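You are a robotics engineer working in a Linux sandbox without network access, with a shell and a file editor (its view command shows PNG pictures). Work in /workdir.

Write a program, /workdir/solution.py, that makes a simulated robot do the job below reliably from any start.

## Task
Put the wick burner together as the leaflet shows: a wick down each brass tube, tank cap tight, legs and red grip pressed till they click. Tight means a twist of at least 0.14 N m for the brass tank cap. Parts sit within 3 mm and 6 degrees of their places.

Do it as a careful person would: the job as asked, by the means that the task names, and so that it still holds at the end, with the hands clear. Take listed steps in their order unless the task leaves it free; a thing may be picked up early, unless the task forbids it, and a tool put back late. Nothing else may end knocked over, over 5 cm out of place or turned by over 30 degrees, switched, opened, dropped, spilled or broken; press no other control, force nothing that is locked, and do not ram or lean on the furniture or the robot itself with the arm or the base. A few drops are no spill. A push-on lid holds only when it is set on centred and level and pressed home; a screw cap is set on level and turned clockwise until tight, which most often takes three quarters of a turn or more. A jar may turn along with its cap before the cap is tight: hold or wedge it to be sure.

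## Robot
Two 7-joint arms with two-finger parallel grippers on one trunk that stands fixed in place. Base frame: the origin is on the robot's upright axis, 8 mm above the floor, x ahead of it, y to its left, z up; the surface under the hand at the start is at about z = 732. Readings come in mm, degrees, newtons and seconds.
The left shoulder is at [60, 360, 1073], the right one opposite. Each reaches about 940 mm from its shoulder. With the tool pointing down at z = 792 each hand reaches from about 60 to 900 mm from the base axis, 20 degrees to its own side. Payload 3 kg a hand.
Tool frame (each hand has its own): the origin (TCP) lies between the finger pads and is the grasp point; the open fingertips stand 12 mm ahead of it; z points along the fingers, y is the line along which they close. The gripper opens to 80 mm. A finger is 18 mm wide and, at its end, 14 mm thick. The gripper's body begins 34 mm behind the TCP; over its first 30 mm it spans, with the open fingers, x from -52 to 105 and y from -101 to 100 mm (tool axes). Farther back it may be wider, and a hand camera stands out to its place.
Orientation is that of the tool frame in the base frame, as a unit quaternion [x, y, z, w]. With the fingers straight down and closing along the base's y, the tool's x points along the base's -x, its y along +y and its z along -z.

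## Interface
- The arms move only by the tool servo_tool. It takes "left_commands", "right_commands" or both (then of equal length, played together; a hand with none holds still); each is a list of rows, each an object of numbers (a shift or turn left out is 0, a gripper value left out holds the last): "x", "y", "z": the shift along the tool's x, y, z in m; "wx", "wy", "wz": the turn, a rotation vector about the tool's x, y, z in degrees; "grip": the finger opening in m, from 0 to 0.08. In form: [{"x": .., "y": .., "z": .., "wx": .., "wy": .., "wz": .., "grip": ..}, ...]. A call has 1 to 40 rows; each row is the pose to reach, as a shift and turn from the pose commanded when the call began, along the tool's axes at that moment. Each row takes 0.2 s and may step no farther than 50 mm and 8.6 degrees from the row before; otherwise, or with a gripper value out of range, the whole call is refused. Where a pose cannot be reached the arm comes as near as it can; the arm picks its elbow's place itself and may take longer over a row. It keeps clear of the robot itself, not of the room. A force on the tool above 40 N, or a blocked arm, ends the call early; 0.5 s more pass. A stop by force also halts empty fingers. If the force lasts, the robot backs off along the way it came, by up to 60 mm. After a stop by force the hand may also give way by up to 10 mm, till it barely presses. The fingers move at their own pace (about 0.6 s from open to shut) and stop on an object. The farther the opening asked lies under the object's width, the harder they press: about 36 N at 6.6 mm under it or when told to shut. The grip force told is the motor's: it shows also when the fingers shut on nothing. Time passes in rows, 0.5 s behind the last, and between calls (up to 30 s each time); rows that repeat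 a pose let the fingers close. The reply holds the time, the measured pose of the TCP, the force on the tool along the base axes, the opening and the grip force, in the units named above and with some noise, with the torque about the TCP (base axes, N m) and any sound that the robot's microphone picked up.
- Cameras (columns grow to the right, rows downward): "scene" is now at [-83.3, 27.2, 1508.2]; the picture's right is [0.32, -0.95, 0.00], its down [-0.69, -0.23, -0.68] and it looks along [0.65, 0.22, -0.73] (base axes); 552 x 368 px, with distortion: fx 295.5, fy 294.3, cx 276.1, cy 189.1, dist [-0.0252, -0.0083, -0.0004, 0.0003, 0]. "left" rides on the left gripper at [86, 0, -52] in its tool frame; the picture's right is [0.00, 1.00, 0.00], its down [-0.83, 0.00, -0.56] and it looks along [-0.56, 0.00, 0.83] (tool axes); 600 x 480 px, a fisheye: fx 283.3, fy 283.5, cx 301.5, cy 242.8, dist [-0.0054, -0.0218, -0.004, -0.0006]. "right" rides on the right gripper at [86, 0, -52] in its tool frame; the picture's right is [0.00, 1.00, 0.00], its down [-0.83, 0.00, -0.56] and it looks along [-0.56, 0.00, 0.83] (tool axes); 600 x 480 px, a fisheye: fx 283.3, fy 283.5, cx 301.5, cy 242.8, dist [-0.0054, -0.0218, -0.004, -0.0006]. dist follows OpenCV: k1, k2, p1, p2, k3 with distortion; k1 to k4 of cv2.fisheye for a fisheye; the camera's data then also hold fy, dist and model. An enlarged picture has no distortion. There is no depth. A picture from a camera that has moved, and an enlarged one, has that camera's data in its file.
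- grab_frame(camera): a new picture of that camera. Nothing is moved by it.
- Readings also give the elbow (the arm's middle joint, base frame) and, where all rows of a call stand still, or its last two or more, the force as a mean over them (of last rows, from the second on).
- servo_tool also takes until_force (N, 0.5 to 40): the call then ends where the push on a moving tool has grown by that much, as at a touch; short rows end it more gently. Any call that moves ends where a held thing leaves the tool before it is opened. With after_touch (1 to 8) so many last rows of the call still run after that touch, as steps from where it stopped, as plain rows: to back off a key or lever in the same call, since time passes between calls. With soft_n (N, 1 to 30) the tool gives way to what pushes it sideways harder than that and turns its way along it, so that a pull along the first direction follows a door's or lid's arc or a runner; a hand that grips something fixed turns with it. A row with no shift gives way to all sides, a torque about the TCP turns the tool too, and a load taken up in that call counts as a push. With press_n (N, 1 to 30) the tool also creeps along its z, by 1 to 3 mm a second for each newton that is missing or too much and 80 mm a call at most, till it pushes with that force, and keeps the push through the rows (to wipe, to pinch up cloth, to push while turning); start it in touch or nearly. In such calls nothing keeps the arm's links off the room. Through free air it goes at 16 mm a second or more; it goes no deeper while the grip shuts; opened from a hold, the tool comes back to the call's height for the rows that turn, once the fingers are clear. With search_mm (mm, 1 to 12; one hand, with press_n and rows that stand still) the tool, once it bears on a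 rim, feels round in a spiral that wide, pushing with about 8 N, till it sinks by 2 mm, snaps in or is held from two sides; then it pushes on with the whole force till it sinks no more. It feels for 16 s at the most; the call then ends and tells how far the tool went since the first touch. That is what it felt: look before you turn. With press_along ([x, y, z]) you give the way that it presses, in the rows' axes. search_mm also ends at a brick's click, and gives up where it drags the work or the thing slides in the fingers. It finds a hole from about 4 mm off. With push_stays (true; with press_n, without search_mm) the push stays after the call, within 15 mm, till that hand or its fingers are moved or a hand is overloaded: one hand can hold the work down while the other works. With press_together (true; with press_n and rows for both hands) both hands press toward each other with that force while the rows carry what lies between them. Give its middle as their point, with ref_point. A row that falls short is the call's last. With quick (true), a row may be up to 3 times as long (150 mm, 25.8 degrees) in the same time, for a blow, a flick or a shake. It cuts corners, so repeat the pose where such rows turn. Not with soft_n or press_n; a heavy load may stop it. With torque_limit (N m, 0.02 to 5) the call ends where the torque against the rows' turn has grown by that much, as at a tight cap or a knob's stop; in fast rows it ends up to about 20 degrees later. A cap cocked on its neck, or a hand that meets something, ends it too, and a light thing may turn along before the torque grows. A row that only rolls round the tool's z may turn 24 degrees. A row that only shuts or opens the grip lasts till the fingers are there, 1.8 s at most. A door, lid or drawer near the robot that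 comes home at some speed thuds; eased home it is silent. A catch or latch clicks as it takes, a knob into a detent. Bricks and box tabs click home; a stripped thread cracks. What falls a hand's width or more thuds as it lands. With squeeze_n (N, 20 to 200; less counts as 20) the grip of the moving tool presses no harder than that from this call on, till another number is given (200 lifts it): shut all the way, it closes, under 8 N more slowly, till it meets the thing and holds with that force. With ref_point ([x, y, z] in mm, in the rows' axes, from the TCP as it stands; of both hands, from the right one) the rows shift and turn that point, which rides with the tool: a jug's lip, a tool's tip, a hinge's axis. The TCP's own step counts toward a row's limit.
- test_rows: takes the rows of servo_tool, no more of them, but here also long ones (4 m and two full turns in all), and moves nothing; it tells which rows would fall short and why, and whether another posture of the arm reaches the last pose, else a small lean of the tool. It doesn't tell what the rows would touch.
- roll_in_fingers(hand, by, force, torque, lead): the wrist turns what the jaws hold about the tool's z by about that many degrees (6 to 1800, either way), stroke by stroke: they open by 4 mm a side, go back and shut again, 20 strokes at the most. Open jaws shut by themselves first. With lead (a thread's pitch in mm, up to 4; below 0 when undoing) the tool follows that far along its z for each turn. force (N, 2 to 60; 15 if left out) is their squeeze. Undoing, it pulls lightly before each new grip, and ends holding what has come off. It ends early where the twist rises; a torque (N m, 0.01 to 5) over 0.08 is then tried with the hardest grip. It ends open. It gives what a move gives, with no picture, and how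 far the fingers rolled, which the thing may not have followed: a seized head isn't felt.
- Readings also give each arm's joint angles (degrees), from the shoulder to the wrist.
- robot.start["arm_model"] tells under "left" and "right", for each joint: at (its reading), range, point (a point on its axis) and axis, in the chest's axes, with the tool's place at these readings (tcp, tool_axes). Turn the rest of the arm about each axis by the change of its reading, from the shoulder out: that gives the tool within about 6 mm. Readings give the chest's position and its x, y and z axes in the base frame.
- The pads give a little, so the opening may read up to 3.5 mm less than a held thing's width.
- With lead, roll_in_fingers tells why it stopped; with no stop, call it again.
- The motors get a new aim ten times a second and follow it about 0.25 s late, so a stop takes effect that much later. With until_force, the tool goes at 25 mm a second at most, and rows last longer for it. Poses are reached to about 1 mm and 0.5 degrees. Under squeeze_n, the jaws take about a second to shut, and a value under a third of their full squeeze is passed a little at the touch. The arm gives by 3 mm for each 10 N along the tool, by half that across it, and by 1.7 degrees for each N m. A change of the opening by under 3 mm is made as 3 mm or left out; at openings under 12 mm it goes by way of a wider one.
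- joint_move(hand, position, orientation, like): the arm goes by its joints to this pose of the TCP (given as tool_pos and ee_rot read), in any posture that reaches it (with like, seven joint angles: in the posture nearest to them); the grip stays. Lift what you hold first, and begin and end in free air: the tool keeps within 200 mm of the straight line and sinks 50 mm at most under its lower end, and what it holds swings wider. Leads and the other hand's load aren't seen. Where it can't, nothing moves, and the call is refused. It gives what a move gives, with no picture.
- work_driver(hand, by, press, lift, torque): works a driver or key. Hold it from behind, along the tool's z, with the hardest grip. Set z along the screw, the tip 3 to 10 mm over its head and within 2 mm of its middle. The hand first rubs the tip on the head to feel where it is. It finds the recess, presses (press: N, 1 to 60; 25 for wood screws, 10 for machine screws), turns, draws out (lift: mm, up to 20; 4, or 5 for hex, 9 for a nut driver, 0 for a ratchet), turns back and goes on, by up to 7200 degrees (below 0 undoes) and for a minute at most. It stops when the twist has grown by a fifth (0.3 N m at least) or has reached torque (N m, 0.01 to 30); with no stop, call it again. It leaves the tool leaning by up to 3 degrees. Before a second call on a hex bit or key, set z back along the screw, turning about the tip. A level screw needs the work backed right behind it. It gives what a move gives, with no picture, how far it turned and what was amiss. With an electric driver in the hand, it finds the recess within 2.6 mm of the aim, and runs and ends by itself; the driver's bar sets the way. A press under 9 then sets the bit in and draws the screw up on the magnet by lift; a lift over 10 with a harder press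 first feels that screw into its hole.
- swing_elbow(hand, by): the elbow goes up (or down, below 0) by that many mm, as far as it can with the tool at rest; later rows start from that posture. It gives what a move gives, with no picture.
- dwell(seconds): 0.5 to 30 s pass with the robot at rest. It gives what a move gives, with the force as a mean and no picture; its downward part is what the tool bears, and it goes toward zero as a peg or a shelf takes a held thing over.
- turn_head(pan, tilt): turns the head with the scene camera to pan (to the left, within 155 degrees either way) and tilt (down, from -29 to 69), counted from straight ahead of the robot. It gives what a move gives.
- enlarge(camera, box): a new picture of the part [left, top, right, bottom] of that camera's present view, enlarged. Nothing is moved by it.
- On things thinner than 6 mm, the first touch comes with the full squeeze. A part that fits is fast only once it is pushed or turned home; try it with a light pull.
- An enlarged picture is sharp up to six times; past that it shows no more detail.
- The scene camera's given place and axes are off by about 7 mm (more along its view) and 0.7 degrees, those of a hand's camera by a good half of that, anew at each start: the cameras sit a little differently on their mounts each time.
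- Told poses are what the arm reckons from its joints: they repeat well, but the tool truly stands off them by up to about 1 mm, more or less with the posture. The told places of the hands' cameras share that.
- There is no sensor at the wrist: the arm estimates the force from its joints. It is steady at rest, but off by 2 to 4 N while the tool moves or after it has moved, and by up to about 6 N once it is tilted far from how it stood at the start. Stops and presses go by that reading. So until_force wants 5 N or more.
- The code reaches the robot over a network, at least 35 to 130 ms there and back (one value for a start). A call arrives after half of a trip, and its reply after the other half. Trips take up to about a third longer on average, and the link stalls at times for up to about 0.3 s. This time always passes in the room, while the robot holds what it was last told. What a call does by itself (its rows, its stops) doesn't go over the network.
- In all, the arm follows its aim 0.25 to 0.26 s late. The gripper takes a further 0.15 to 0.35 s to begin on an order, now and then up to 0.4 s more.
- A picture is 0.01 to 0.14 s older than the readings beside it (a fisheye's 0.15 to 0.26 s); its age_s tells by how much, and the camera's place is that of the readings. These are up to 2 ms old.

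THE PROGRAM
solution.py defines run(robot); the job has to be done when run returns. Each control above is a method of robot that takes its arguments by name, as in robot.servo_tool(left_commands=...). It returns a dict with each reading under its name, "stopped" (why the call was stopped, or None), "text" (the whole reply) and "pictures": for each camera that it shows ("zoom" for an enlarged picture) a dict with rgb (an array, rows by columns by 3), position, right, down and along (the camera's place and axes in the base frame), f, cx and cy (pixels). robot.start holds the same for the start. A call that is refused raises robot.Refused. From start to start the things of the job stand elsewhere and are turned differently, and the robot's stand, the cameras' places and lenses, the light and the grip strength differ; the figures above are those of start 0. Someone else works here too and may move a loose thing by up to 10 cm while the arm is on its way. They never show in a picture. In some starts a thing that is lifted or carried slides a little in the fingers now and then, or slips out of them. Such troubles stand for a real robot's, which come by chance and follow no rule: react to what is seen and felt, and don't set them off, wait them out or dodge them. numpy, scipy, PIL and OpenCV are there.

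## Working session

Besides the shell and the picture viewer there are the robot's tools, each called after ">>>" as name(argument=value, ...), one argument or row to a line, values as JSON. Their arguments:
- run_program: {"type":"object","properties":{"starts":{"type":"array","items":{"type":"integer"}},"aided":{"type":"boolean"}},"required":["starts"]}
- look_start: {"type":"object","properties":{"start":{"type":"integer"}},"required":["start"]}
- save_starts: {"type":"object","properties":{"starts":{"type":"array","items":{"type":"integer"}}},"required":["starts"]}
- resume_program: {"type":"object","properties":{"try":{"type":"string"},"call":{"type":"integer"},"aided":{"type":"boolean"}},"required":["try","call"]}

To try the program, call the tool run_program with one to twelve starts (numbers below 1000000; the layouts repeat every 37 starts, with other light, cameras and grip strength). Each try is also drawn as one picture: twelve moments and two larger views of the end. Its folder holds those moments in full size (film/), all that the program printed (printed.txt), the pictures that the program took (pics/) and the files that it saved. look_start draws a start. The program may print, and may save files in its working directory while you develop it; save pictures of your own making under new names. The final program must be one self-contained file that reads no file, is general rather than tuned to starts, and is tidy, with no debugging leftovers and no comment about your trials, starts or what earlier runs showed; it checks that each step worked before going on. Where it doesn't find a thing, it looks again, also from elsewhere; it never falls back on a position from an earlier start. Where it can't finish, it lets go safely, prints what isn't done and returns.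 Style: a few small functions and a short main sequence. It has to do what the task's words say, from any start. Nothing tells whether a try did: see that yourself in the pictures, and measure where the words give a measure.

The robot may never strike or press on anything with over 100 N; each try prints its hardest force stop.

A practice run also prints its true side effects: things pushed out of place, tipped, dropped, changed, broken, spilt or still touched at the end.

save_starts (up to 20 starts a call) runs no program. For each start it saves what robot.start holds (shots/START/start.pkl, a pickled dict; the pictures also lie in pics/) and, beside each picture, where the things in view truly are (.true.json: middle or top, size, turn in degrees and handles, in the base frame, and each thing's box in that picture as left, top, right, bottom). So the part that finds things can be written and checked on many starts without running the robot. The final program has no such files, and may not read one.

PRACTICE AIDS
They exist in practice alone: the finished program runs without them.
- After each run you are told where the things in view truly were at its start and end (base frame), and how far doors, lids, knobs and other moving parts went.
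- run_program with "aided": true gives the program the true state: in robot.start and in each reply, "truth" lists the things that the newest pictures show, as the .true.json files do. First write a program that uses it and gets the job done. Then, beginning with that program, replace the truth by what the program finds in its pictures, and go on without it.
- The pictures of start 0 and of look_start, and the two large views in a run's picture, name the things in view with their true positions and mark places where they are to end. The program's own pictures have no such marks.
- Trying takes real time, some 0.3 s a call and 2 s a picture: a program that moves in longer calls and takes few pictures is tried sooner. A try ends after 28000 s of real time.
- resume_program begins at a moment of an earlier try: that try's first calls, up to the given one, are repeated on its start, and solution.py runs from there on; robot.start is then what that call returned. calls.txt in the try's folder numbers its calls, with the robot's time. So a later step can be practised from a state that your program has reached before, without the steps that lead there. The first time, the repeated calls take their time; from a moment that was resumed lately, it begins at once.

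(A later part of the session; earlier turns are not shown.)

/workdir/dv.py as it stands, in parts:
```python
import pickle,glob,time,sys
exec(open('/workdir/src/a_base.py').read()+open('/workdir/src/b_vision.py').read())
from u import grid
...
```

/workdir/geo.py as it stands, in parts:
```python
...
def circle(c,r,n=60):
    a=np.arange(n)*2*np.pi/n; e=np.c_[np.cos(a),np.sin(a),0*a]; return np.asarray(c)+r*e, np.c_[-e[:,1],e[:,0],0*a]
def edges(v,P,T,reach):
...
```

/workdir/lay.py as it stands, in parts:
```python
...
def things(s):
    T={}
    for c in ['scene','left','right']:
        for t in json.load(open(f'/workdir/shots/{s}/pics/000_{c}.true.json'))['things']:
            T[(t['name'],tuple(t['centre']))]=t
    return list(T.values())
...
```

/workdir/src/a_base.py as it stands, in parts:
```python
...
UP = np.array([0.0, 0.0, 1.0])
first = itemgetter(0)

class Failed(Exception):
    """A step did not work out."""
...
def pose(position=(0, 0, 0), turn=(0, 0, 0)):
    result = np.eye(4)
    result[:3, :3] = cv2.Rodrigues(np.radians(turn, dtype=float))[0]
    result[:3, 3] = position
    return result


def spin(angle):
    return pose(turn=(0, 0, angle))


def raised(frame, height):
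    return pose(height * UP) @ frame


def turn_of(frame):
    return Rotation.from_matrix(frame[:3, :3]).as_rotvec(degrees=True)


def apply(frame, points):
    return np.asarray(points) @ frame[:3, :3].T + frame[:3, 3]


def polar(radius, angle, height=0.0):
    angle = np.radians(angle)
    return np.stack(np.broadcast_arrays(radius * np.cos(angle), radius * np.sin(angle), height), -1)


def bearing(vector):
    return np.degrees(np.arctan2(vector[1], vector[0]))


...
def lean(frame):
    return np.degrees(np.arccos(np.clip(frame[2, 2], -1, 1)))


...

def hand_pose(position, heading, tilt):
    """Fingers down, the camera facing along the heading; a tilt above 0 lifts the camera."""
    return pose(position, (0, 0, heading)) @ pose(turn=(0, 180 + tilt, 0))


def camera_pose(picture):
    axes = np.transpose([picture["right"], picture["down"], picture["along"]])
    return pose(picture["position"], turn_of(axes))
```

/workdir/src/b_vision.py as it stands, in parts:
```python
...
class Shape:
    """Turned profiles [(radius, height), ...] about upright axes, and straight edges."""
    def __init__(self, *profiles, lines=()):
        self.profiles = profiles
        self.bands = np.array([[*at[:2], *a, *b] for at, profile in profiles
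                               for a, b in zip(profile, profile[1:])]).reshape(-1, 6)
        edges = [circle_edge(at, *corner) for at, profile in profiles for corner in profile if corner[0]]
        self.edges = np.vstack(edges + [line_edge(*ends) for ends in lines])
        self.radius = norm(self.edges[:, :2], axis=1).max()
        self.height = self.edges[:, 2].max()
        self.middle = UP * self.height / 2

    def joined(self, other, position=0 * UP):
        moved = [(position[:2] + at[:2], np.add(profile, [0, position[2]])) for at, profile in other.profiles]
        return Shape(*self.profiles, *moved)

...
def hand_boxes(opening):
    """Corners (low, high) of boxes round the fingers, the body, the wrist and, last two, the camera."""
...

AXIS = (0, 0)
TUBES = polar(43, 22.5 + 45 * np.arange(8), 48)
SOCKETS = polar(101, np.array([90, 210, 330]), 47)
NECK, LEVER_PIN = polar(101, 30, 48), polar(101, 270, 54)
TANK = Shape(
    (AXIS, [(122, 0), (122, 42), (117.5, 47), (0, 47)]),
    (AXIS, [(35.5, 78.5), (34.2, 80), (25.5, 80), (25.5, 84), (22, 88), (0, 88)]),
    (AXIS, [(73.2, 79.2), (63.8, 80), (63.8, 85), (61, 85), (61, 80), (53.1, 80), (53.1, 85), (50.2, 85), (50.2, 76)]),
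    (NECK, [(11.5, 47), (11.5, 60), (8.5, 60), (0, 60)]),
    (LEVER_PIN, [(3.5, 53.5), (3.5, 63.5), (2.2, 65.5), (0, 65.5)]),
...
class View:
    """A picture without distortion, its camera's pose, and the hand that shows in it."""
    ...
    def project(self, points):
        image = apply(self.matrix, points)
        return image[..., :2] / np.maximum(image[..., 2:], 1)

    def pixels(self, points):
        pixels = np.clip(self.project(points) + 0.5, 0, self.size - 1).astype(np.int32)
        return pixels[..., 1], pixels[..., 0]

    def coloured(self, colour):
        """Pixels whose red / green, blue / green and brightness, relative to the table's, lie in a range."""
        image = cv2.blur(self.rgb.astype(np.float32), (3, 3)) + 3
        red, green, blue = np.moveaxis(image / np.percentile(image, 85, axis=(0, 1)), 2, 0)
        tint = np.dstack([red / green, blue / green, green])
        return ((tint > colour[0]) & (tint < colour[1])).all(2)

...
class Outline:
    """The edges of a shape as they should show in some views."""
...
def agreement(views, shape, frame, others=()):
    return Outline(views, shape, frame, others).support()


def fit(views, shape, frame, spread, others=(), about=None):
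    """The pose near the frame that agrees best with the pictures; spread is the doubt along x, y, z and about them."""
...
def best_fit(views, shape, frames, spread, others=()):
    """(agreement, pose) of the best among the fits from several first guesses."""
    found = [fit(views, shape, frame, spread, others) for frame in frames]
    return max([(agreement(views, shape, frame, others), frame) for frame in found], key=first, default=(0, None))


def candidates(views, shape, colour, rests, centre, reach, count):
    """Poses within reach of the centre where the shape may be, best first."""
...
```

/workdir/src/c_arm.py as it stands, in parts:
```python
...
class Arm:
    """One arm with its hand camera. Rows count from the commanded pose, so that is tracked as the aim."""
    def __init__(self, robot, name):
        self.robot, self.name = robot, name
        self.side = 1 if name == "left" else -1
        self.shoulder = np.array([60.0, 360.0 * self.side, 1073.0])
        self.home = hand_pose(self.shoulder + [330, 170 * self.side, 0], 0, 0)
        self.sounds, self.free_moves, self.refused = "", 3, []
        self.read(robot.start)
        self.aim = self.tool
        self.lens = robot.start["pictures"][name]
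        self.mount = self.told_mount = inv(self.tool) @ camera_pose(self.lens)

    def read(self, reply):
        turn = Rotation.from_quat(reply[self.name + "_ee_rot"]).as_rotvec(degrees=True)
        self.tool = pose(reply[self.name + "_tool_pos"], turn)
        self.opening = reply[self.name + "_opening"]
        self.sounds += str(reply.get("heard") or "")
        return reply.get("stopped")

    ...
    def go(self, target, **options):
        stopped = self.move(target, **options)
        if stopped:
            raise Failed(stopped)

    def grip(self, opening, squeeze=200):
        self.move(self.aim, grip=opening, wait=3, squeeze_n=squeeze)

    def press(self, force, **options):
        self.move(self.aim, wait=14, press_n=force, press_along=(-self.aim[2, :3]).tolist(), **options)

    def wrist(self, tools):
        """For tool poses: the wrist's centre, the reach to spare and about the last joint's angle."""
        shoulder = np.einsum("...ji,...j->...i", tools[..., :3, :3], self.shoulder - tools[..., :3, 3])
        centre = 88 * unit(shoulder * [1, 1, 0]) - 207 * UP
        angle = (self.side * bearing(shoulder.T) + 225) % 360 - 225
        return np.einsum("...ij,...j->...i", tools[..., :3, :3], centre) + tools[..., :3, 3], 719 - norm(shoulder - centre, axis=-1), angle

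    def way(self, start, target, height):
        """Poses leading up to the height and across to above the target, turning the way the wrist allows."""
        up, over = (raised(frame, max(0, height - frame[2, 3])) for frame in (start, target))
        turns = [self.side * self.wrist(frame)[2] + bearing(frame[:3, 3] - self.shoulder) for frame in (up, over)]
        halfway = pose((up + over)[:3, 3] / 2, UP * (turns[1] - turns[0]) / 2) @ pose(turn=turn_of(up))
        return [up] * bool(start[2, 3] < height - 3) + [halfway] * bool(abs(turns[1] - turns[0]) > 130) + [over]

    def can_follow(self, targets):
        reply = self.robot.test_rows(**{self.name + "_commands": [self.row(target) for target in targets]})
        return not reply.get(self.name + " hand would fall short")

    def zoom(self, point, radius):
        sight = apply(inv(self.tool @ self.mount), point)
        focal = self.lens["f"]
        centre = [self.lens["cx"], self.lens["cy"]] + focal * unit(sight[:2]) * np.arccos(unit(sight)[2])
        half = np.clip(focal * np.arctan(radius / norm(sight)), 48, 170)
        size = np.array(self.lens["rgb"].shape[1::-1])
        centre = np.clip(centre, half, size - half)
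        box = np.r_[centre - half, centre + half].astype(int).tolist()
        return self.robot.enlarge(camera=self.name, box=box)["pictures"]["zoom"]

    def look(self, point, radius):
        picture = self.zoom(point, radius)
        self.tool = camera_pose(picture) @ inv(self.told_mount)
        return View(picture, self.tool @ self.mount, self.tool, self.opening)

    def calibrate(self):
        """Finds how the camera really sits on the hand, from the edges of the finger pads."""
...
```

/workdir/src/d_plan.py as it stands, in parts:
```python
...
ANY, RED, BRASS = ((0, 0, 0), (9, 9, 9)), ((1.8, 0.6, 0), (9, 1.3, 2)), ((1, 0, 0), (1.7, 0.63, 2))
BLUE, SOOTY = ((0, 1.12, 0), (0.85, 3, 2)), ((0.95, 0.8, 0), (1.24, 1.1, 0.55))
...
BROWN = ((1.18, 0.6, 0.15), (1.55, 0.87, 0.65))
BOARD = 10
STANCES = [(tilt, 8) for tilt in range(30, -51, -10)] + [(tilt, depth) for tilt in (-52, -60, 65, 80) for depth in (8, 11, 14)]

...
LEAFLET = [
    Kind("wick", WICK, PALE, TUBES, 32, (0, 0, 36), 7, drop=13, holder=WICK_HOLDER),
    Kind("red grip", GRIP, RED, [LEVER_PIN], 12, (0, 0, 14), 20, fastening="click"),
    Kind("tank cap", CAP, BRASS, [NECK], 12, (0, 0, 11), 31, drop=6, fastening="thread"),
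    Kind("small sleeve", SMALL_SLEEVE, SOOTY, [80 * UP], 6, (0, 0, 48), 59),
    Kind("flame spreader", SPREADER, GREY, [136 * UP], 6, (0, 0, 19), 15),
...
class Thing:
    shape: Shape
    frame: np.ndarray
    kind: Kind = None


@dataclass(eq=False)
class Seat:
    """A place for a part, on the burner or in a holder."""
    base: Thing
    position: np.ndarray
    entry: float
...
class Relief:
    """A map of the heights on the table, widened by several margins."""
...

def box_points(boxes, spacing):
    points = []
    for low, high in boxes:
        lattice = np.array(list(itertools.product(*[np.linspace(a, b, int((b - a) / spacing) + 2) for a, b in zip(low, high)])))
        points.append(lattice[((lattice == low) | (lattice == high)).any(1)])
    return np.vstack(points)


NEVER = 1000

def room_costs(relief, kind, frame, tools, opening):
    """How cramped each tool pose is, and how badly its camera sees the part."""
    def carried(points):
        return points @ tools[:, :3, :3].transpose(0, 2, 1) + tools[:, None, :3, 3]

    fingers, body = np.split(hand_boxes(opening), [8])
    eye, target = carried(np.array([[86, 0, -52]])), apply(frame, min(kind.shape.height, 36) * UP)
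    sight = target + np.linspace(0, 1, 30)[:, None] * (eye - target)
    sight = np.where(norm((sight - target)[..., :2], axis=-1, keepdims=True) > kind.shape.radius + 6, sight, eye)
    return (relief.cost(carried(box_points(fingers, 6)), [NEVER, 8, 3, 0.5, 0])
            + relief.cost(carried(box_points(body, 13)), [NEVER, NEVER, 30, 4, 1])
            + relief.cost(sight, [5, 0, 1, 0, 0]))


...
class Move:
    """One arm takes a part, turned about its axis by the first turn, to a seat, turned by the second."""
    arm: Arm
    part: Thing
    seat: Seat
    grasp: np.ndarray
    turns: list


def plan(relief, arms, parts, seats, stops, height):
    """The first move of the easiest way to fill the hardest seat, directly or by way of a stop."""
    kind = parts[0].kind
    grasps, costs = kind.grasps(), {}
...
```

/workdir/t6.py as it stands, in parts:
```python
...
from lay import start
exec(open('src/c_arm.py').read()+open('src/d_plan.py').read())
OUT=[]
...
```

```bash
cd /workdir && python3 - <<'EOF'
p='src/d_plan.py'; s=open(p).read()
s=s.replace("(-52, -60, 65, 80)","(-52, 65, 78, 90)")
s=s.replace("""    kind: Kind = None

""","""    kind: Kind = None
    sure: bool = True

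    @property
    def middle(self):
        return apply(self.frame, self.shape.middle)

""",1)
s=s.replace("carried(np.array([[86, 0, -52]]))","carried(CAMERA[None])")
s=s.replace("""    turns: list

""","""    turns: list

    def tools(self):
        return [spot.frame @ spin(turn) @ self.grasp for spot, turn in zip((self.part, self.seat), self.turns)]

""")
open(p,'w').write(s)
p='src/a_base.py'; s=open(p).read()
s=s.replace("first = itemgetter(0)","CAMERA = np.array([86.0, 0.0, -52.0])\nfirst = itemgetter(0)")
s=s.replace('''def hand_pose(''','''def between(start, end, share):
    change = inv(start) @ end
    return start @ pose(share * change[:3, 3], share * turn_of(change))


def hand_pose(''')
open(p,'w').write(s)
p='src/c_arm.py'; s=open(p).read()
s=s.replace("48, 170)","48, 220)")
s=s.replace('''    def way(self, start, target, height):
        """Poses leading up to the height and across to above the target, turning the way the wrist allows."""
        up, over = (raised(frame, max(0, height - frame[2, 3])) for frame in (start, target))
        turns = [self.side * self.wrist(frame)[2] + bearing(frame[:3, 3] - self.shoulder) for frame in (up, over)]
        halfway = pose((up + over)[:3, 3] / 2, UP * (turns[1] - turns[0]) / 2) @ pose(turn=turn_of(up))
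        return [up] * bool(start[2, 3] < height - 3) + [halfway] * bool(abs(turns[1] - turns[0]) > 130) + [over]
''','''    def way(self, start, target, clearance, load):
        """Poses leading up and across to above the target, with the hand and its load above the clearance."""
        turns = [self.side * self.wrist(frame)[2] + bearing(frame[:3, 3] - self.shoulder) for frame in (start, target)]
        halfway = pose((start + target)[:3, 3] / 2, UP * (turns[1] - turns[0]) / 2) @ pose(turn=turn_of(start))
        way = [start, halfway, target] if abs(turns[1] - turns[0]) > 130 else [start, target]
        points = np.vstack([box_points(hand_boxes(80), 999), load])
        hang = max(-(points @ between(a, b, share)[2, :3]).min() for a, b in zip(way, way[1:]) for share in np.linspace(0, 1, 7))
        return [raised(frame, max(0, clearance + hang - frame[2, 3])) for frame in way]
''')
s=s.replace('''self.sounds, self.free_moves, self.refused = "", 3, []''','''self.sounds, self.free_moves, self.refused = "", 3, []
        self.part = self.hold = None''')
open(p,'w').write(s)
# box_points goes to the shapes
p='src/d_plan.py'; s=open(p).read()
i=s.index('def box_points'); j=s.index('NEVER = 1000'); bp=s[i:j]; open(p,'w').write(s[:i]+s[j:])
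p='src/b_vision.py'; s=open(p).read(); s=s.replace('AXIS = (0, 0)\n',bp+'AXIS = (0, 0)\n'); open(p,'w').write(s)
EOF
cat > src/e_bench.py <<'EOF'
# --------------------------------------------------------- finding things

def resting(shape, tilt, direction, floor):
    frame = spin(direction) @ pose(turn=(0, tilt, 0)) @ pose(-shape.middle)
    return raised(frame, floor - apply(frame, shape.edges[:, :3])[:, 2].min())


class Bench:
    """The arms, and what they have seen of the things on the table."""

    def __init__(self, robot):
        self.robot, self.arms = robot, [Arm(robot, "left"), Arm(robot, "right")]
        self.burner, self.floor = Thing(TANK, pose(740 * UP)), 740
        self.things, self.boards = [self.burner], np.empty((0, 3))

    def parts(self, kind):
        return [thing for thing in self.things if thing.kind is kind]

    def around(self, centre, but=None):
        """What may hide something at the centre."""
        return [(thing.shape, thing.frame) for thing in self.things if thing is not but
                and norm((thing.middle - centre)[:2]) < thing.shape.radius + thing.shape.height + 70]

    def clearance(self):
        held = [arm.part for arm in self.arms]
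        return 25 + max(self.floor + 160, *[thing.frame[2, 3] + thing.shape.height for thing in self.things if thing not in held])

    def travel(self, arm, target, opening=None):
        """Brings the hand to above the target, and the other hand out of the way."""
        for other in self.arms:
            if other is not arm and target is not arm.home and norm(other.aim - other.home) > 20:
                self.travel(other, other.home)
        load = apply(arm.hold, arm.part.shape.edges[:, :3]) if arm.part else 0 * UP
        *way, last = arm.way(arm.aim, target, self.clearance(), load)
        for tool in way:
            if norm(tool - arm.aim) > 1:
                arm.go(tool, wait=0)
        arm.go(last, grip=opening)

    def views(self, centre, radius):
        """Pictures of a place from two sides."""
        arm = min(self.arms, key=lambda arm: norm(centre - arm.shoulder))
        back = pose(-CAMERA - (250 + 0.65 * radius) * np.array([-0.35, 0, 0.937]))
        views = []
        for swivel in (45, -45):
            tools = [hand_pose(centre, bearing(centre - arm.shoulder) + swivel, tilt) @ back for tilt in range(10, -50, -10)]
            self.travel(arm, next((tool for tool in tools if arm.wrist(tool)[1] > 20), tools[-1]), 80)
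            views.append(arm.look(centre, radius))
        return views

    def stations(self):
        """Places to look at round the burner, those beside it first."""
        ahead = (bearing(self.burner.frame[:3, 0]) + 45) % 90 - 45
        spots = [(300, 100), (300, -100), (90, 180), (520, 90), (520, -90), (330, 50), (330, -50)]
        return [self.burner.frame[:3, 3] + polar(radius, ahead + angle, 20) for radius, angle in spots]

    def find_burner(self):
        """Finds the tank with the head's camera, and then exactly with a hand's."""
        body, head, posts = Shape(*TANK.profiles[:1]), Shape(*TANK.profiles[:3]), Shape(*TANK.profiles[3:])
        for pan in (0, 25, -25):
            for arm in self.arms:
                self.travel(arm, arm.home)
            self.robot.turn_head(pan=pan, tilt=47)
            picture = self.robot.grab_frame(camera="scene")["pictures"]["scene"]
            for guess in candidates([View(picture, camera_pose(picture))], body, BLUE, [pose(self.floor * UP)], (700, 0), 600, 1):
                views = self.views(apply(guess, 40 * UP), 150)
                guesses = candidates(views, head, ANY, [pose((self.floor + up) * UP) for up in (-12, 0, 12)], guess[:3, 3], 60, 4)
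                _, frame = best_fit(views, head, guesses, [4, 4, 6, 0, 0, 0])
                frame = max((frame @ spin(turn) for turn in range(0, 360, 3)), key=lambda frame: agreement(views, posts, frame))
                score, frame = best_fit(views, self.burner.shape, [frame], [1, 1, 2, 0, 0, 2])
                show('burner', views, self.burner.shape, frame)
                if score > 0.4:
                    self.burner.frame, self.burner.sure, self.floor = frame, True, frame[2, 3]
                    return
        raise Failed("the tank is not to be seen")

    def sightings(self, views, kind, shape, tilts, centre, reach, guesses=()):
        """(agreement, pose) of the parts of a kind that show in the views and are not known yet, best first."""
        turns = range(0, 360, 15) if len(kind.turns) > 3 else range(0, 120, 4)
        rests = [resting(shape, tilt, turn, self.floor + height) for height in (0, BOARD) for tilt in tilts
                 for turn in (turns if tilt or len(kind.turns) == 3 else [0])]
        found, taken = [], [thing.middle for thing in self.parts(kind) if thing.sure]
        for frame in [*guesses, *candidates(views, shape, kind.colour, rests, centre, reach, len(kind.places) + 5)]:
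            doubt = 6 * (lean(frame) > 5)
            found.append(best_fit(views, shape, [frame], [2, 2, 1.5, doubt, doubt, max(doubt, 2)], self.around(frame[:3, 3])))
        for score, frame in sorted(found, key=first, reverse=True):
            if score > 0.4 and all(norm(apply(frame, kind.shape.middle) - middle) > 12 for middle in taken):
                taken.append(apply(frame, kind.shape.middle))
                yield score, frame

    def note_boards(self, views, centre):
        grid = np.moveaxis(np.mgrid[-240:240:2, -240:240:2, 0:1][..., 0], 0, -1) + [*centre[:2], self.floor + BOARD]
        brown = np.all([view.coloured(BROWN)[view.pixels(grid)] for view in views], 0)
        self.boards = np.vstack([self.boards, grid[cv2.blur(brown.astype(np.float32), (5, 5)) > 0.7]])

    def survey(self):
        """Looks round the burner until every part has been seen."""
        for station in self.stations():
            missing = [kind for kind in LEAFLET if len(self.parts(kind)) < len(kind.places)]
            if not missing:
                return
            views = self.views(station, 230)
            self.note_boards(views, station)
            for kind in sorted(missing, key=lambda kind: -kind.shape.radius):
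                shape = kind.shape.joined(kind.holder) if kind.holder else kind.shape
                small = kind.shape.radius < 30 and not kind.holder
                found = list(self.sightings(views, kind, shape, (0, 20, 90) if small else [0], station, 260))
                log('survey', kind.name, [(round(float(a), 2), *f[:3, 3].round().tolist(), round(lean(f))) for a, f in found])
                for _, frame in found[:len(kind.places) - len(self.parts(kind))]:
                    frame = self.inspect(kind, frame) if small else frame
                    if frame is not None:
                        self.things += [Thing(kind.shape, frame, kind)] + [Thing(kind.holder, frame)] * bool(kind.holder)

    def inspect(self, kind, frame):
        """How a part that seems to be at the frame really lies; None if it is not there."""
        centre = apply(frame, kind.shape.middle)
        views = self.views(centre, kind.shape.size + 25)
        found = list(self.sightings(views, kind, kind.shape, (0, 15, 30, 90), centre, 0, [frame]))
        log('inspect', kind.name, [(round(float(a), 2), *f[:3, 3].round(1).tolist(), round(lean(f))) for a, f in found])
        show('inspect', views, kind.shape, found[0][1] if found else frame)
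        return found[0][1] if found and found[0][0] > 0.5 else None

    def find_again(self, part):
        self.things.remove(part)
        frame = self.inspect(part.kind, part.frame)
        for centre, radius in [(part.middle, 150), (self.burner.middle, 170)] + [(station, 230) for station in self.stations()]:
            if frame is None:
                found = self.sightings(self.views(centre, radius), part.kind, part.shape, (0, 20, 90), centre, radius)
                frames = (self.inspect(part.kind, frame) for _, frame in list(found)[:2])
                frame = next((frame for frame in frames if frame is not None), None)
        if frame is None:
            raise Failed(f"the {part.kind.name} is not to be seen")
        self.things.append(Thing(part.shape, frame, part.kind))

    def catch_up(self):
        """Looks for whatever is no longer where it was seen."""
        if not self.burner.sure:
            self.find_burner()
        for part in [thing for thing in self.things if thing.kind and not thing.sure]:
            self.find_again(part)

    def measure(self, thing, views, spread):
        """Updates a thing's pose from new views of it."""
        score, frame = best_fit(views, thing.shape, [thing.frame], spread, self.around(thing.middle, thing))
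        show('measure', views, thing.shape, frame, self.around(thing.middle, thing), thing.frame)
        if score < 0.3:
            thing.sure = False
            raise Failed(f"the {thing.kind.name if thing.kind else 'burner'} is not where it should be")
        thing.frame = frame


EOF
cat > src/f_job.py <<'EOF'
# --------------------------------------------------------------- handling

def choose(bench, kind, seats):
    """The next move for a kind of part that the arm says it can make."""
    parts = bench.parts(kind)
    if not parts:
        raise Failed(f"no {kind.name} is to be seen")
    stops = [Seat(holder, 0 * UP, kind.holder.height) for holder in bench.things
             if holder.shape is kind.holder and all(norm(holder.frame - part.frame) > 8 for part in parts)]
    if kind.shape.radius < 20 and not kind.holder:
        stops = [Seat(bench.burner, polar(100, angle, 47), 4) for angle in range(0, 360, 60)]
    relief = Relief(bench.floor, bench.boards, bench.things)
    for _ in range(30):
        move = plan(relief, bench.arms, parts, seats, stops, bench.clearance() + kind.hold[2] + 8)
        start, way = move.arm.aim, []
        for tool in move.tools():
            way += move.arm.way(start, tool, bench.clearance(), inv(move.grasp)[:3, 3] * bool(way)) + [tool]
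            start = tool
            if not move.arm.can_follow(way):
                move.arm.refused.append(tool)
                break
        else:
            return move
    raise Failed(f"the {kind.name} or its place is out of reach")


def pick(bench, move):
    arm, part, kind = move.arm, move.part, move.part.kind
    part.frame = part.frame @ spin(move.turns[0])
    doubt = 3 if lean(part.frame) > 5 else 0.7 * bool(kind.holder)
    spread = np.array([2, 2, 1.5, doubt, doubt, max(doubt, 1)])
    bench.travel(arm, part.frame @ move.grasp, kind.width + 14)
    views = [arm.look(part.middle, part.shape.size + 20)]
    bench.measure(part, views, spread)
    arm.go(raised(part.frame @ move.grasp, 45), until_force=10)
    views.append(arm.look(part.middle, part.shape.size + 8))
    bench.measure(part, views, spread)
    part.sure = False
    arm.go(raised(part.frame @ move.grasp, 36))
    arm.move(part.frame @ move.grasp, step=3, until_force=7)
    if arm.tool[2, 3] > (part.frame @ move.grasp)[2, 3] + 3:
        arm.refused.append(part.frame @ move.grasp)
        raise Failed(f"something is in the way at the {kind.name}")
    arm.grip(0)
    error = inv(arm.tool) @ part.frame @ move.grasp
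    arm.part, arm.hold = part, pose(error[:3, 3] * [1, 0, 1], turn_of(error) * [0, 1, 0]) @ inv(move.grasp)
    feel_hold(arm)


def feel_hold(arm):
    kind = arm.part.kind
    if not 0.6 * kind.width < arm.opening < kind.width + 3:
        raise Failed(f"the {kind.name} is not in the fingers as it should be")


def measure_hold(bench, arm, view):
    """Updates how the part sits in the fingers, also when it has slid."""
    feel_hold(arm)
    part, frame = arm.part, arm.tool @ arm.hold
    others, about = bench.around(frame[:3, 3], part), frame @ pose(part.kind.hold)
    kept, slid = (fit([view], part.shape, frame, spread, others, about) for spread in ([0.3, 0.3, 0.3, 0.7, 1.5, 0.7], [3, 0.3, 5, 0.7, 6, 0.7]))
    part.frame = slid if agreement([view], part.shape, slid, others) > agreement([view], part.shape, kept, others) + 0.06 else kept
    show('hold' + '-slid' * (part.frame is slid), [view], part.shape, part.frame, others, frame)
    arm.hold = inv(arm.tool) @ part.frame


def place(bench, move):
    arm, part, seat = move.arm, move.part, move.seat

    def tool(height):
        return raised(seat.frame, height) @ spin(move.turns[1]) @ inv(arm.hold)

    def height():
        return (arm.tool @ arm.hold - seat.frame)[2, 3]

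    bench.travel(arm, tool(0))
    measure_hold(bench, arm, arm.look(apply(arm.tool @ arm.hold, part.shape.middle), part.shape.size + 8))
    wide = arm.look(seat.base.middle, seat.base.shape.size + 10)
    bench.measure(seat.base, [wide], [2, 2, 1, 0, 0, 1.5])
    for attempt in range(4):
        arm.go(tool(seat.entry + 12), until_force=10)
        close = arm.look(apply(seat.frame, (seat.entry + 10) * UP), part.shape.radius + 40)
        measure_hold(bench, arm, close)
        bench.measure(seat.base, [wide, close, close], [1, 1, 1, 0, 0, 0.5])
        arm.go(tool(seat.entry + 5))
        arm.move(tool(seat.drop - 2), step=2, until_force=7)
        log('height', height().round(1), 'lateral', (arm.tool @ arm.hold - seat.frame)[:2, 3])
        if height() > seat.entry - 2.5 and attempt:
            arm.press(8, search_mm=4)
            log('height after search', height().round(1), 'lateral', (arm.tool @ arm.hold - seat.frame)[:2, 3])
        feel_hold(arm)
        if height() < seat.entry - 2.5:
            return
    raise Failed(f"the {part.kind.name} does not go into its place")


def release(arm):
    part, arm.part = arm.part, None
    part.frame = arm.tool @ arm.hold
    arm.move(arm.aim, grip=part.kind.width + 8, wait=3)


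def click(arm):
    for _ in range(3):
        arm.press(28)
        if "snap" in arm.sounds or "click" in arm.sounds:
            return True
    return False


def screw_tight(bench, cap):
    """Turns the cap in short strokes that keep the hand off the burner's head, until the twist has risen twice."""
    arm = min(bench.arms, key=lambda arm: norm(cap.middle - arm.shoulder))
    outward = bearing(cap.middle - bench.burner.middle)
    heading = min(outward + 30, outward + 210, key=lambda heading: abs(arm.wrist(hand_pose(cap.middle, heading - 30, 0))[2] + 40))
    tight = 0
    for stroke in range(30):
        if stroke % 6 == 0 or tight:
            bench.travel(arm, hand_pose(cap.middle, heading, 0), 42)
            bench.measure(bench.burner, [arm.look(bench.burner.middle, 135)], [2, 2, 1, 0, 0, 1.5])
        start = hand_pose(apply(bench.burner.frame, NECK + 20 * UP), heading, 0)
        arm.go(start, **({"until_force": 10} if arm.aim[2, 3] > start[2, 3] + 20 else {}))
        stopped = arm.read(bench.robot.roll_in_fingers(hand=arm.name, by=60, force=20, torque=0.25, lead=3))
        arm.aim, arm.free_moves = arm.tool, 0
        tight = tight + 1 if "twist" in str(stopped) else 0
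        if tight == 2:
            return True
    return False


def confirm(bench, move):
    """Looks whether the part that was let go sits in its seat."""
    arm, part, seat = move.arm, move.part, move.seat
    views = bench.views(apply(seat.frame, part.shape.height * UP), 60 + part.shape.radius) if part.kind.fastening == "thread" else []
    for rise in (45, 60)[len(views):]:
        arm.go(raised(arm.aim, rise))
        views.append(arm.look(apply(seat.frame, part.shape.middle), part.shape.size + 35))
    bench.measure(seat.base, views, [1, 1, 1, 0, 0, 0.5])
    part.frame = seat.frame @ spin(move.turns[1])
    bench.measure(part, views, [1.5, 1.5, 4, 1.5, 1.5, 1])
    offset = part.middle - apply(seat.frame, part.shape.middle)
    log('CONFIRM', part.kind.name, offset, lean(part.frame).round(1))
    if norm(offset) > 2.8 or lean(part.frame) > 5:
        raise Failed(f"the {part.kind.name} does not sit right")
    part.sure = True


def transfer(bench, move, final):
    """Takes a part to a seat, fastens it if that is its place, and checks it."""
    arm, kind = move.arm, move.part.kind
    pick(bench, move)
    arm.sounds = ""
    place(bench, move)
    fast = click(arm) if final and kind.fastening == "click" else True
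    release(arm)
    if not (screw_tight(bench, move.part) if final and kind.fastening == "thread" else fast):
        raise Failed(f"the {kind.name} is not fast")
    confirm(bench, move)


def let_go(bench):
    """Sets down whatever a hand still holds, where it is."""
    for arm in bench.arms:
        if arm.part and arm.opening > 1:
            arm.move(raised(arm.aim, bench.floor + 15 - arm.aim[2, 3]), step=3, until_force=7)
            release(arm)
        arm.part = None


def install(bench, kind):
    seats = [Seat(bench.burner, place, kind.entry, kind.drop) for place in kind.places]
    setbacks = 0
    while seats:
        try:
            bench.catch_up()
            move = choose(bench, kind, seats)
            transfer(bench, move, move.seat in seats)
        except (Failed, bench.robot.Refused) as problem:
            log('SETBACK', problem)
            let_go(bench)
            setbacks += 1
            if setbacks > 2:
                raise Failed(problem) from None
            continue
        if move.seat in seats:
            seats.remove(move.seat)
            bench.things.remove(move.part)
            bench.burner.shape = bench.burner.shape.joined(kind.shape, move.seat.position)
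            checkpoint(bench, kind, seats)


def run(robot):
    bench, steps = Bench(robot), list(LEAFLET)
    try:
        for arm in bench.arms:
            arm.calibrate()
        bench.find_burner()
        bench.survey()
        while steps:
            install(bench, steps[0])
            steps.pop(0)
        print("The burner is assembled.")
    except (Failed, robot.Refused) as problem:
        print(f"Stopped: {problem}. Not done: {', '.join(kind.name for kind in steps)}.")
    for arm in bench.arms:
        bench.travel(arm, arm.home)
EOF
cat > src/z_dev.py <<'EOF'


# DEV
import pickle, time, os, traceback
np.set_printoptions(suppress=True, precision=2, linewidth=220)
LOG = open('log.txt', 'w'); N = [0, 0]; T0 = time.time()
def log(*a):
    print('[%d %.0fs]' % (N[0], time.time() - T0), *a, file=LOG, flush=True)
    if a[0] == 'SETBACK': print(N[0], *a)
def show(name, views, shape, frame, others=(), before=None):
    views = list(dict.fromkeys(views)); ims = []
    for v in views:
        im = np.clip(v.rgb * 1.35, 0, 255).astype(np.uint8)[..., ::-1].copy()
        _, *t = Outline([v], shape, frame, others, 500).parts[0]; s = v.distances[(t[1], *v.pixels(t[0]))] < 1 + .2 * t[2]
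        for u, k in zip(v.project(t[0]), s): cv2.circle(im, (int(round(u[0])), int(round(u[1]))), 1, (0, 255, 0) if k else (255, 0, 255), -1)
        ims.append(cv2.resize(im, (600, 600)))
    N[1] += 1; fn = 'o%03d_%s' % (N[1], name); cv2.imwrite(fn + '.jpg', np.hstack(ims), [1, 88])
    d = '' if before is None else 'd %s rot %s' % (frame[:3, 3] - before[:3, 3], turn_of(frame @ inv(before)))
    log(fn, 'r%.0f' % shape.radius, ['%.2f' % agreement([v], shape, frame, others) for v in views], frame[:3, 3], 'lean %.1f' % lean(frame), d)
    FITS.append((fn, [v.call for v in views], shape.profiles, frame, before, [(s.profiles, f) for s, f in others]))
FITS, VIEWS = [], {}
_init = View.__init__
def _vinit(self, picture, camera, tool=None, opening=80):
    _init(self, picture, camera, tool, opening); self.call = N[0]
    VIEWS[N[0]] = ({k: picture[k] for k in ('f', 'cx', 'cy')}, camera, tool, opening)
View.__init__ = _vinit
def checkpoint(bench, kind, seats):
    log('DONE', kind.name, len(seats))
class Spy:
    def __init__(s, robot): s.r, s.start, s.Refused = robot, robot.start, robot.Refused
    def __getattr__(s, name):
        def call(**kw):
            N[0] += 1; r = getattr(s.r, name)(**kw)
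            h = kw.get('hand') or next((k.split('_')[0] for k in kw if k.endswith('_commands')), None)
            opt = {k: v for k, v in kw.items() if not k.endswith('_commands') and k != 'press_along'}
            if name == 'test_rows':
                if r.get(h + ' hand would fall short'): log('test_rows', r['text'][:400])
            elif h and (opt or r.get('stopped') or r.get('heard')):
                ex = {k: str(v)[:200] for k, v in r.items() if (k not in s.start and 'allow' not in k and 'mean' not in k and 'stop' not in k and k != 'truth') or (k == 'stopped' and v)}
                log('  ', h[0], 't%.0f' % r['time'], opt, r[h + '_tool_pos'], 'F', r[h + '_wrist_force'], 'op', r[h + '_opening'], ex or '', *([r[h + '_joint angles']] if 'squeeze_n' in kw else []))
            return r
        return call
_run = run
def run(robot):
    try: _run(Spy(robot))
    except Exception: log(traceback.format_exc()); print(traceback.format_exc()[-600:])
    finally: pickle.dump((VIEWS, FITS), open('F.pkl', 'wb')); log('END cpu %.0f' % time.process_time())
EOF
cat > mk.sh <<'EOF'
#!/bin/bash
# mk.sh [final]
cd /workdir
if [ "$1" = final ]; then cat src/[a-f]_*.py | grep -vE '^\s*(log|show|checkpoint)\(' > solution.py; else cat src/[a-f]_*.py src/z_dev.py > solution.py; fi
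python3 -m py_compile solution.py && wc -l solution.py
EOF
chmod +x mk.sh
sed -i 's/        self.middle = UP \* self.height \/ 2/        self.middle, self.size = UP * self.height \/ 2, np.hypot(self.radius, self.height \/ 2)/' src/b_vision.py
./mk.sh
```

```text
1016 solution.py
```

>>> run_program(
  starts=[7],
)

```text
start 7: the program ran to its end; ended at 468 s after 235 calls; force stops 0; side effects: none; picture: runs/013_start7/film.png
truly, at the start (base frame, mm): wick burner tank middle [645.0, -5.0, 789.0], turned -93.0 degrees; cotton wick middle [602.0, 432.0, 780.0], turned -5.0 degrees; cotton wick middle [632.0, 430.0, 780.0], turned -5.0 degrees; cotton wick middle [662.0, 427.0, 780.0], turned -5.0 degrees; cotton wick middle [692.0, 424.0, 780.0], turned -5.0 degrees; cotton wick middle [722.0, 422.0, 780.0], turned -5.0 degrees; cotton wick middle [752.0, 419.0, 780.0], turned -5.0 degrees; cotton wick middle [782.0, 417.0, 780.0], turned -5.0 degrees; cotton wick middle [812.0, 414.0, 780.0], turned -5.0 degrees; small pierced sleeve middle [493.0, -337.0, 783.0], turned -112.0 degrees; large pierced sleeve middle [701.0, -221.0, 787.0], turned 175.0 degrees; burner jacket middle [715.0, -386.0, 799.0], turned 8.0 degrees; flame spreader middle [575.0, -225.0, 768.0], turned 175.0 degrees; pan ring middle [708.0, 243.0, 767.0], turned -89.0 degrees; burner leg middle [529.0, -411.0, 832.0], turned 175.0 degrees; burner leg middle [578.0, -416.0, 832.0], turned 175.0 degrees
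truly, at the end (base frame, mm): wick burner tank middle [645.0, -5.0, 789.0], turned -93.0 degrees; cotton wick middle [663.0, 33.0, 818.0], turned -90.0 degrees; cotton wick middle [684.0, -24.0, 818.0], turned -57.0 degrees; cotton wick middle [660.0, -46.0, 818.0], turned -45.0 degrees; cotton wick middle [685.0, 9.0, 818.0], turned -37.0 degrees; cotton wick middle [626.0, -45.0, 818.0], turned -20.0 degrees; cotton wick middle [605.0, -19.0, 818.0], turned -45.0 degrees; cotton wick middle [631.0, 36.0, 818.0], turned -37.0 degrees; cotton wick middle [811.0, 414.0, 780.0], turned -5.0 degrees; small pierced sleeve middle [493.0, -337.0, 783.0], turned -112.0 degrees; large pierced sleeve middle [701.0, -221.0, 787.0], turned 175.0 degrees; burner jacket middle [715.0, -386.0, 799.0], turned 8.0 degrees; flame spreader middle [575.0, -225.0, 768.0], turned 175.0 degrees; pan ring middle [708.0, 243.0, 767.0], turned -89.0 degrees; burner leg middle [529.0, -411.0, 832.0], turned 175.0 degrees; burner leg middle [578.0, -416.0, 832.0], turned 175.0 degrees
204 SETBACK the wick is not in the fingers as it should be
218 SETBACK the wick is not in the fingers as it should be
232 SETBACK the wick is not in the fingers as it should be
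Stopped: the wick is not in the fingers as it should be. Not done: wick, red grip, tank cap, small sleeve, flame spreader, large sleeve, jacket, leg, pan ring.
```

```bash
cd /workdir && cut -c1-230 runs/013_start7/log.txt | head -75; echo ...; cut -c1-200 runs/013_start7/log.txt | tail -32
```

```text
[14 22s] o001_burner r122 ['0.64', '0.66'] [645.49  -6.58 744.48] lean 0.0 
[19 42s] survey pan ring [(0.66, 699.0, 244.0, 755.0, 0)]
[19 43s] survey jacket []
[19 43s] survey large sleeve []
[19 44s] survey flame spreader []
[19 52s] survey small sleeve [(0.55, 360.0, 267.0, 784.0, 91)]
[23 67s] inspect small sleeve []
[23 67s] o002_inspect r30 ['0.01', '0.02'] [359.96 266.97 784.41] lean 90.9 
[23 76s] survey tank cap []
[23 85s] survey red grip []
[23 87s] survey leg []
[23 89s] survey wick [(0.67, 631.0, 429.0, 757.0, 0), (0.67, 721.0, 422.0, 757.0, 0), (0.66, 661.0, 427.0, 758.0, 0), (0.65, 602.0, 432.0, 758.0, 0), (0.65, 750.0, 419.0, 758.0, 0), (0.64, 691.0, 424.0, 758.0, 0), (0.64, 780.0, 41
[28 109s] survey jacket [(0.74, 715.0, -387.0, 755.0, 0)]
[28 110s] survey large sleeve [(0.6, 701.0, -222.0, 754.0, 0), (0.55, 707.0, -219.0, 743.0, 0)]
[28 111s] survey flame spreader [(0.75, 576.0, -226.0, 755.0, 0)]
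[28 121s] survey small sleeve [(0.64, 501.0, -339.0, 754.0, 13)]
[32 135s] inspect small sleeve [(0.75, 500.3, -337.8, 751.4, 13)]
[32 135s] o003_inspect r30 ['0.78', '0.71'] [ 500.32 -337.79  751.38] lean 12.9 
[32 146s] survey tank cap [(0.7, 614.0, -168.0, 752.0, 15)]
[36 160s] inspect tank cap [(0.85, 610.5, -170.9, 756.6, 2)]
[36 160s] o004_inspect r16 ['0.86', '0.85'] [ 610.48 -170.95  756.63] lean 1.5 
[36 170s] survey red grip [(0.73, 557.0, -167.0, 758.0, 4)]
[40 183s] inspect red grip [(0.7, 557.0, -166.3, 756.9, 0)]
[40 183s] o005_inspect r10 ['0.90', '0.50'] [ 557.01 -166.31  756.88] lean 0.0 
[40 186s] survey leg [(0.64, 557.0, -371.0, 763.0, 0), (0.56, 529.0, -412.0, 762.0, 0), (0.54, 578.0, -416.0, 762.0, 0)]
[40 186s] plan wick cost 2.5 hop 0.9+1.7 left (0, 8) 
[45 192s] o006_measure r4 ['0.81'] [631.39 429.68 758.53] lean 0.9 d [-0.04  0.5   1.13] rot [ 0.25 -0.86  0.36]
[46 195s]    l t159 {'until_force': 10} [631.5, 428.9, 847.9] F [2.0, -0.4, 1.9] op 21.1 
[47 196s] o007_measure r4 ['0.80', '0.68'] [631.39 429.76 757.91] lean 0.8 d [ 0.01  0.08 -0.62] rot [0.03 0.14 0.94]
[49 198s]    l t163 {'until_force': 7} [631.0, 429.2, 802.2] F [1.4, 0.2, 1.0] op 21.1 
[50 201s]    l t165 {'squeeze_n': 200} [630.8, 429.5, 802.3] F [0.6, 0.8, 0.3] op 6.4  [-4.3, 29.8, -2.4, 121.8, 2.0, 27.6, 11.2]
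[53 207s] o008_hold-slid r4 ['0.73'] [684.25 -25.43 928.36] lean 3.7 d [-0.15 -0.3  -0.69] rot [-2.37 -2.72 -0.35]
[54 209s] o009_measure r122 ['0.74'] [645.48  -5.49 744.62] lean 0.0 d [-0.02  1.08  0.14] rot [0.  0.  0.1]
[55 214s]    l t175 {'until_force': 10} [687.3, -25.3, 881.2] F [2.6, 2.3, -0.7] op 6.4 
[56 215s] o010_hold r4 ['0.78'] [686.13 -24.58 836.46] lean 1.5 d [ 0.85 -0.36  0.19] rot [-0.56 -1.12 -0.44]
[56 216s] o011_measure r122 ['0.69', '0.76'] [645.42  -5.57 744.78] lean 0.0 d [-0.05 -0.08  0.17] rot [0.   0.   0.05]
[58 222s]    l t180 {'until_force': 7} [686.2, -25.4, 851.7] F [-0.8, 2.0, 5.0] op 6.4 
[58 222s] height 14.1 lateral [-0.1   0.41]
[63 229s] o012_measure r122 ['0.74', '0.74'] [645.54  -5.31 745.19] lean 0.0 d [0.11 0.26 0.41] rot [ 0.    0.   -0.09]
[63 229s] o013_measure r4 ['0.81', '0.86'] [684.98 -24.38 795.25] lean 3.0 d [ 0.68 -0.45  2.06] rot [-1.62 -2.51  0.46]
[63 229s] CONFIRM wick [-0.41  0.24  2.03] 3.0
[63 229s] DONE wick 7
[63 230s] plan wick cost 2.4 hop 0.9+1.5 left (0, 8) 
[67 234s] o014_measure r4 ['0.85'] [659.67 426.87 759.76] lean 0.4 d [-1.28  0.09  1.95] rot [ 0.08 -0.39 -0.23]
[68 237s]    l t195 {'until_force': 10} [659.4, 426.8, 849.3] F [0.4, 0.7, 1.3] op 21.4 
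[69 238s] o015_measure r4 ['0.81', '0.60'] [660.05 427.17 759.15] lean 0.6 d [ 0.38  0.3  -0.61] rot [ 0.28 -0.13  0.19]
[71 241s]    l t199 {'until_force': 7} [659.5, 426.8, 803.2] F [2.4, 0.9, 0.6] op 21.4 
[72 244s]    l t201 {'squeeze_n': 200} [659.5, 426.8, 803.3] F [2.4, 0.8, 0.9] op 6.4  [-4.3, 33.0, -2.0, 115.6, 1.1, 30.6, 2.0]
[75 250s] o016_hold-slid r4 ['0.74'] [660.6  -47.74 927.71] lean 3.2 d [ 1.49 -1.37 -2.83] rot [-1.96 -2.26 -0.43]
[76 252s] o017_measure r122 ['0.72'] [645.52  -5.12 744.29] lean 0.0 d [-0.01  0.19 -0.9 ] rot [ 0.    0.   -0.07]
[77 257s]    l t211 {'until_force': 10} [658.9, -46.3, 883.5] F [3.8, -1.3, 0.1] op 6.4 
[78 258s] o018_hold r4 ['0.78'] [659.14 -46.22 836.15] lean 0.7 d [ 0.47  0.06 -0.23] rot [-0.37 -0.64 -0.51]
[78 259s] o019_measure r122 ['0.68', '0.75'] [645.06  -5.26 745.03] lean 0.0 d [-0.46 -0.14  0.73] rot [0.   0.   0.01]
[80 266s]    l t217 {'until_force': 7} [659.2, -46.4, 851.3] F [1.1, 0.0, 3.2] op 6.4 
[80 266s] height 11.0 lateral [-0.33  0.14]
[85 272s] o020_measure r122 ['0.75', '0.78'] [645.54  -5.36 745.24] lean 0.0 d [ 0.48 -0.1   0.22] rot [ 0.    0.   -0.02]
[85 272s] o021_measure r4 ['0.80', '0.81'] [660.47 -45.77 793.78] lean 1.3 d [0.74 0.18 0.53] rot [-0.49 -1.19  0.21]
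[85 272s] CONFIRM wick [0.23 0.39 0.53] 1.3
[85 272s] DONE wick 6
[85 273s] plan wick cost 2.4 hop 1.0+1.4 left (0, 8) 
[89 277s] o022_measure r4 ['0.89'] [688.75 424.71 761.14] lean 0.6 d [-2.08  0.28  3.12] rot [ 0.16 -0.56  0.78]
[90 280s]    l t230 {'until_force': 10} [689.5, 424.5, 850.2] F [1.0, -0.4, -0.1] op 21.4 
[91 281s] o023_measure r4 ['0.82', '0.83'] [689.93 424.73 759.07] lean 0.7 d [ 1.19  0.02 -2.07] rot [-0.1  -0.11 -1.  ]
[93 284s]    l t235 {'until_force': 7} [690.0, 424.5, 803.0] F [0.3, 2.4, 1.7] op 21.4 
[94 286s]    l t236 {'squeeze_n': 200} [689.9, 424.5, 803.0] F [0.7, 1.9, 2.6] op 6.4  [-5.1, 36.7, -0.8, 108.5, 1.1, 33.8, -4.8]
[97 292s] o024_hold r4 ['0.75'] [685.71   8.42 928.77] lean 0.2 d [0.32 0.02 0.3 ] rot [ 0.01 -0.26 -0.21]
[98 293s] o025_measure r122 ['0.71'] [645.59  -6.26 744.61] lean 0.0 d [ 0.04 -0.89 -0.63] rot [0.   0.   0.21]
[99 298s]    l t246 {'until_force': 10} [685.7, 7.9, 879.6] F [1.9, -0.8, 1.8] op 6.4 
[100 299s] o026_hold r4 ['0.75'] [686.17   7.69 835.76] lean 1.2 d [ 0.42 -0.31 -0.09] rot [-0.46 -1.02 -0.63]
[100 300s] o027_measure r122 ['0.67', '0.77'] [645.56  -5.67 744.41] lean 0.0 d [-0.03  0.59 -0.2 ] rot [ 0.    0.   -0.13]
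[102 307s]    l t252 {'until_force': 7} [686.3, 8.6, 846.2] F [0.4, 0.2, 1.0] op 6.4 
[102 307s] height 10.1 lateral [-0.36  0.48]
[107 314s] o028_measure r122 ['0.76', '0.76'] [645.59  -5.42 744.72] lean 0.0 d [0.03 0.25 0.31] rot [ 0.    0.   -0.03]
[107 314s] o029_measure r4 ['0.83', '0.75'] [687.26   7.99 792.54] lean 2.6 d [ 1.09 -0.81 -0.18] rot [-1.51 -2.15  0.61]
[107 314s] CONFIRM wick [ 0.16 -0.16 -0.21] 2.6
...
[190 474s]    l t393 {'until_force': 7} [633.1, 34.5, 851.2] F [0.7, 1.1, 2.1] op 6.4 {'stopped': "stopped in row 14 (left hand): the force on the tool changed by as much as was asked; the commanded p
[190 474s] height 13.2 lateral [-0.66  0.65]
[195 480s] o060_measure r122 ['0.77', '0.78'] [646.09  -5.46 744.81] lean 0.0 d [ 0.04 -0.28  0.46] rot [0.   0.   0.15]
[195 480s] o061_measure r4 ['0.84', '0.79'] [632.92  34.47 792.01] lean 2.2 d [ 1.17 -0.61 -0.8 ] rot [-1.35 -1.74 -0.6 ]
[195 480s] CONFIRM wick [ 0.42 -0.02 -0.82] 2.2
[195 480s] DONE wick 1
[195 480s] plan wick cost 4.9 hop 3.8+1.0 left (0, 8) 
[199 484s] o062_measure r4 ['0.41'] [600.68 436.18 745.57] lean 0.8 d [-3.04  0.24 -0.84] rot [-0.7  -0.36 -0.45]
[200 487s]    l t406 {'until_force': 10} [600.4, 436.9, 834.2] F [0.9, 1.1, 0.7] op 21.4 
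[201 488s] o063_measure r4 ['0.34', '0.27'] [595.53 435.23 743.41] lean 0.8 d [-5.15 -0.95 -2.16] rot [ 0.59 -0.39 -0.25]
[203 491s]    l t411 {'until_force': 7} [595.8, 435.8, 787.9] F [1.3, 0.9, -1.5] op 21.4 
[204 492s]    l t413 {'squeeze_n': 200} [595.7, 435.6, 786.7] F [2.2, 1.4, -0.9] op 0.0  [-4.5, 28.3, -3.1, 128.3, 4.3, 22.8, -0.4]
[204 492s] SETBACK the wick is not in the fingers as it should be
[209 500s] inspect wick [(0.53, 571.5, 385.0, 756.7, 31), (0.48, 575.1, 428.3, 757.1, 37), (0.45, 597.5, 432.1, 745.8, 1), (0.45, 577.4, 431.5, 742.8, 10)]
[209 500s] o064_inspect r4 ['0.59', '0.47'] [571.46 385.04 756.65] lean 31.3 
[209 500s] plan wick cost 4.5 hop 3.3+1.2 left (-10, 8) 
[213 505s] o065_measure r4 ['0.57'] [571.12 387.29 755.68] lean 28.5 d [-0.34  2.26 -0.98] rot [ 2.8   0.73 -1.47]
[214 509s]    l t431 {'until_force': 10} [572.1, 406.8, 840.4] F [1.2, -0.2, 0.7] op 20.5 
[215 509s] o066_measure r4 ['0.54', '0.41'] [571.4  387.51 755.09] lean 28.4 d [ 0.28  0.21 -0.59] rot [ 0.16 -0.08  0.37]
[217 513s]    l t436 {'until_force': 7} [572.6, 407.2, 794.5] F [2.7, -0.5, 0.3] op 20.5 
[218 514s]    l t437 {'squeeze_n': 200} [572.6, 407.1, 794.4] F [2.8, -0.5, 0.4] op 0.0  [-4.0, 25.9, -3.6, 128.8, 36.7, 33.9, 46.5]
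[218 514s] SETBACK the wick is not in the fingers as it should be
[223 521s] inspect wick [(0.57, 571.0, 385.5, 755.7, 33), (0.53, 571.7, 396.8, 757.2, 35), (0.52, 569.9, 374.5, 758.7, 36), (0.51, 571.2, 379.2, 746.1, 29)]
[223 521s] o067_inspect r4 ['0.52', '0.62'] [571.01 385.46 755.68] lean 33.2 
[223 522s] plan wick cost 5.2 hop 3.1+2.1 left (-20, 8) 
[227 527s] o068_measure r4 ['0.50'] [570.7  382.22 755.37] lean 35.2 d [-0.31 -3.24 -0.31] rot [-2.08  5.93 -2.43]
[228 530s]    l t456 {'until_force': 10} [572.6, 405.1, 837.3] F [-0.7, 0.1, 0.9] op 20.8 
[229 531s] o069_measure r4 ['0.27', '0.50'] [572.   380.88 754.79] lean 39.7 d [ 1.3  -1.34 -0.58] rot [-4.3   2.48 -1.27]
[231 534s]    l t460 {'until_force': 7} [576.8, 406.4, 790.1] F [2.6, -1.4, 2.7] op 20.8 
[232 535s]    l t462 {'squeeze_n': 200} [576.8, 406.2, 790.1] F [2.4, -0.2, 2.1] op 0.0  [-4.9, 28.3, -3.5, 124.6, 31.3, 40.3, 54.8]
[232 535s] SETBACK the wick is not in the fingers as it should be
[235 539s] END cpu 125
```

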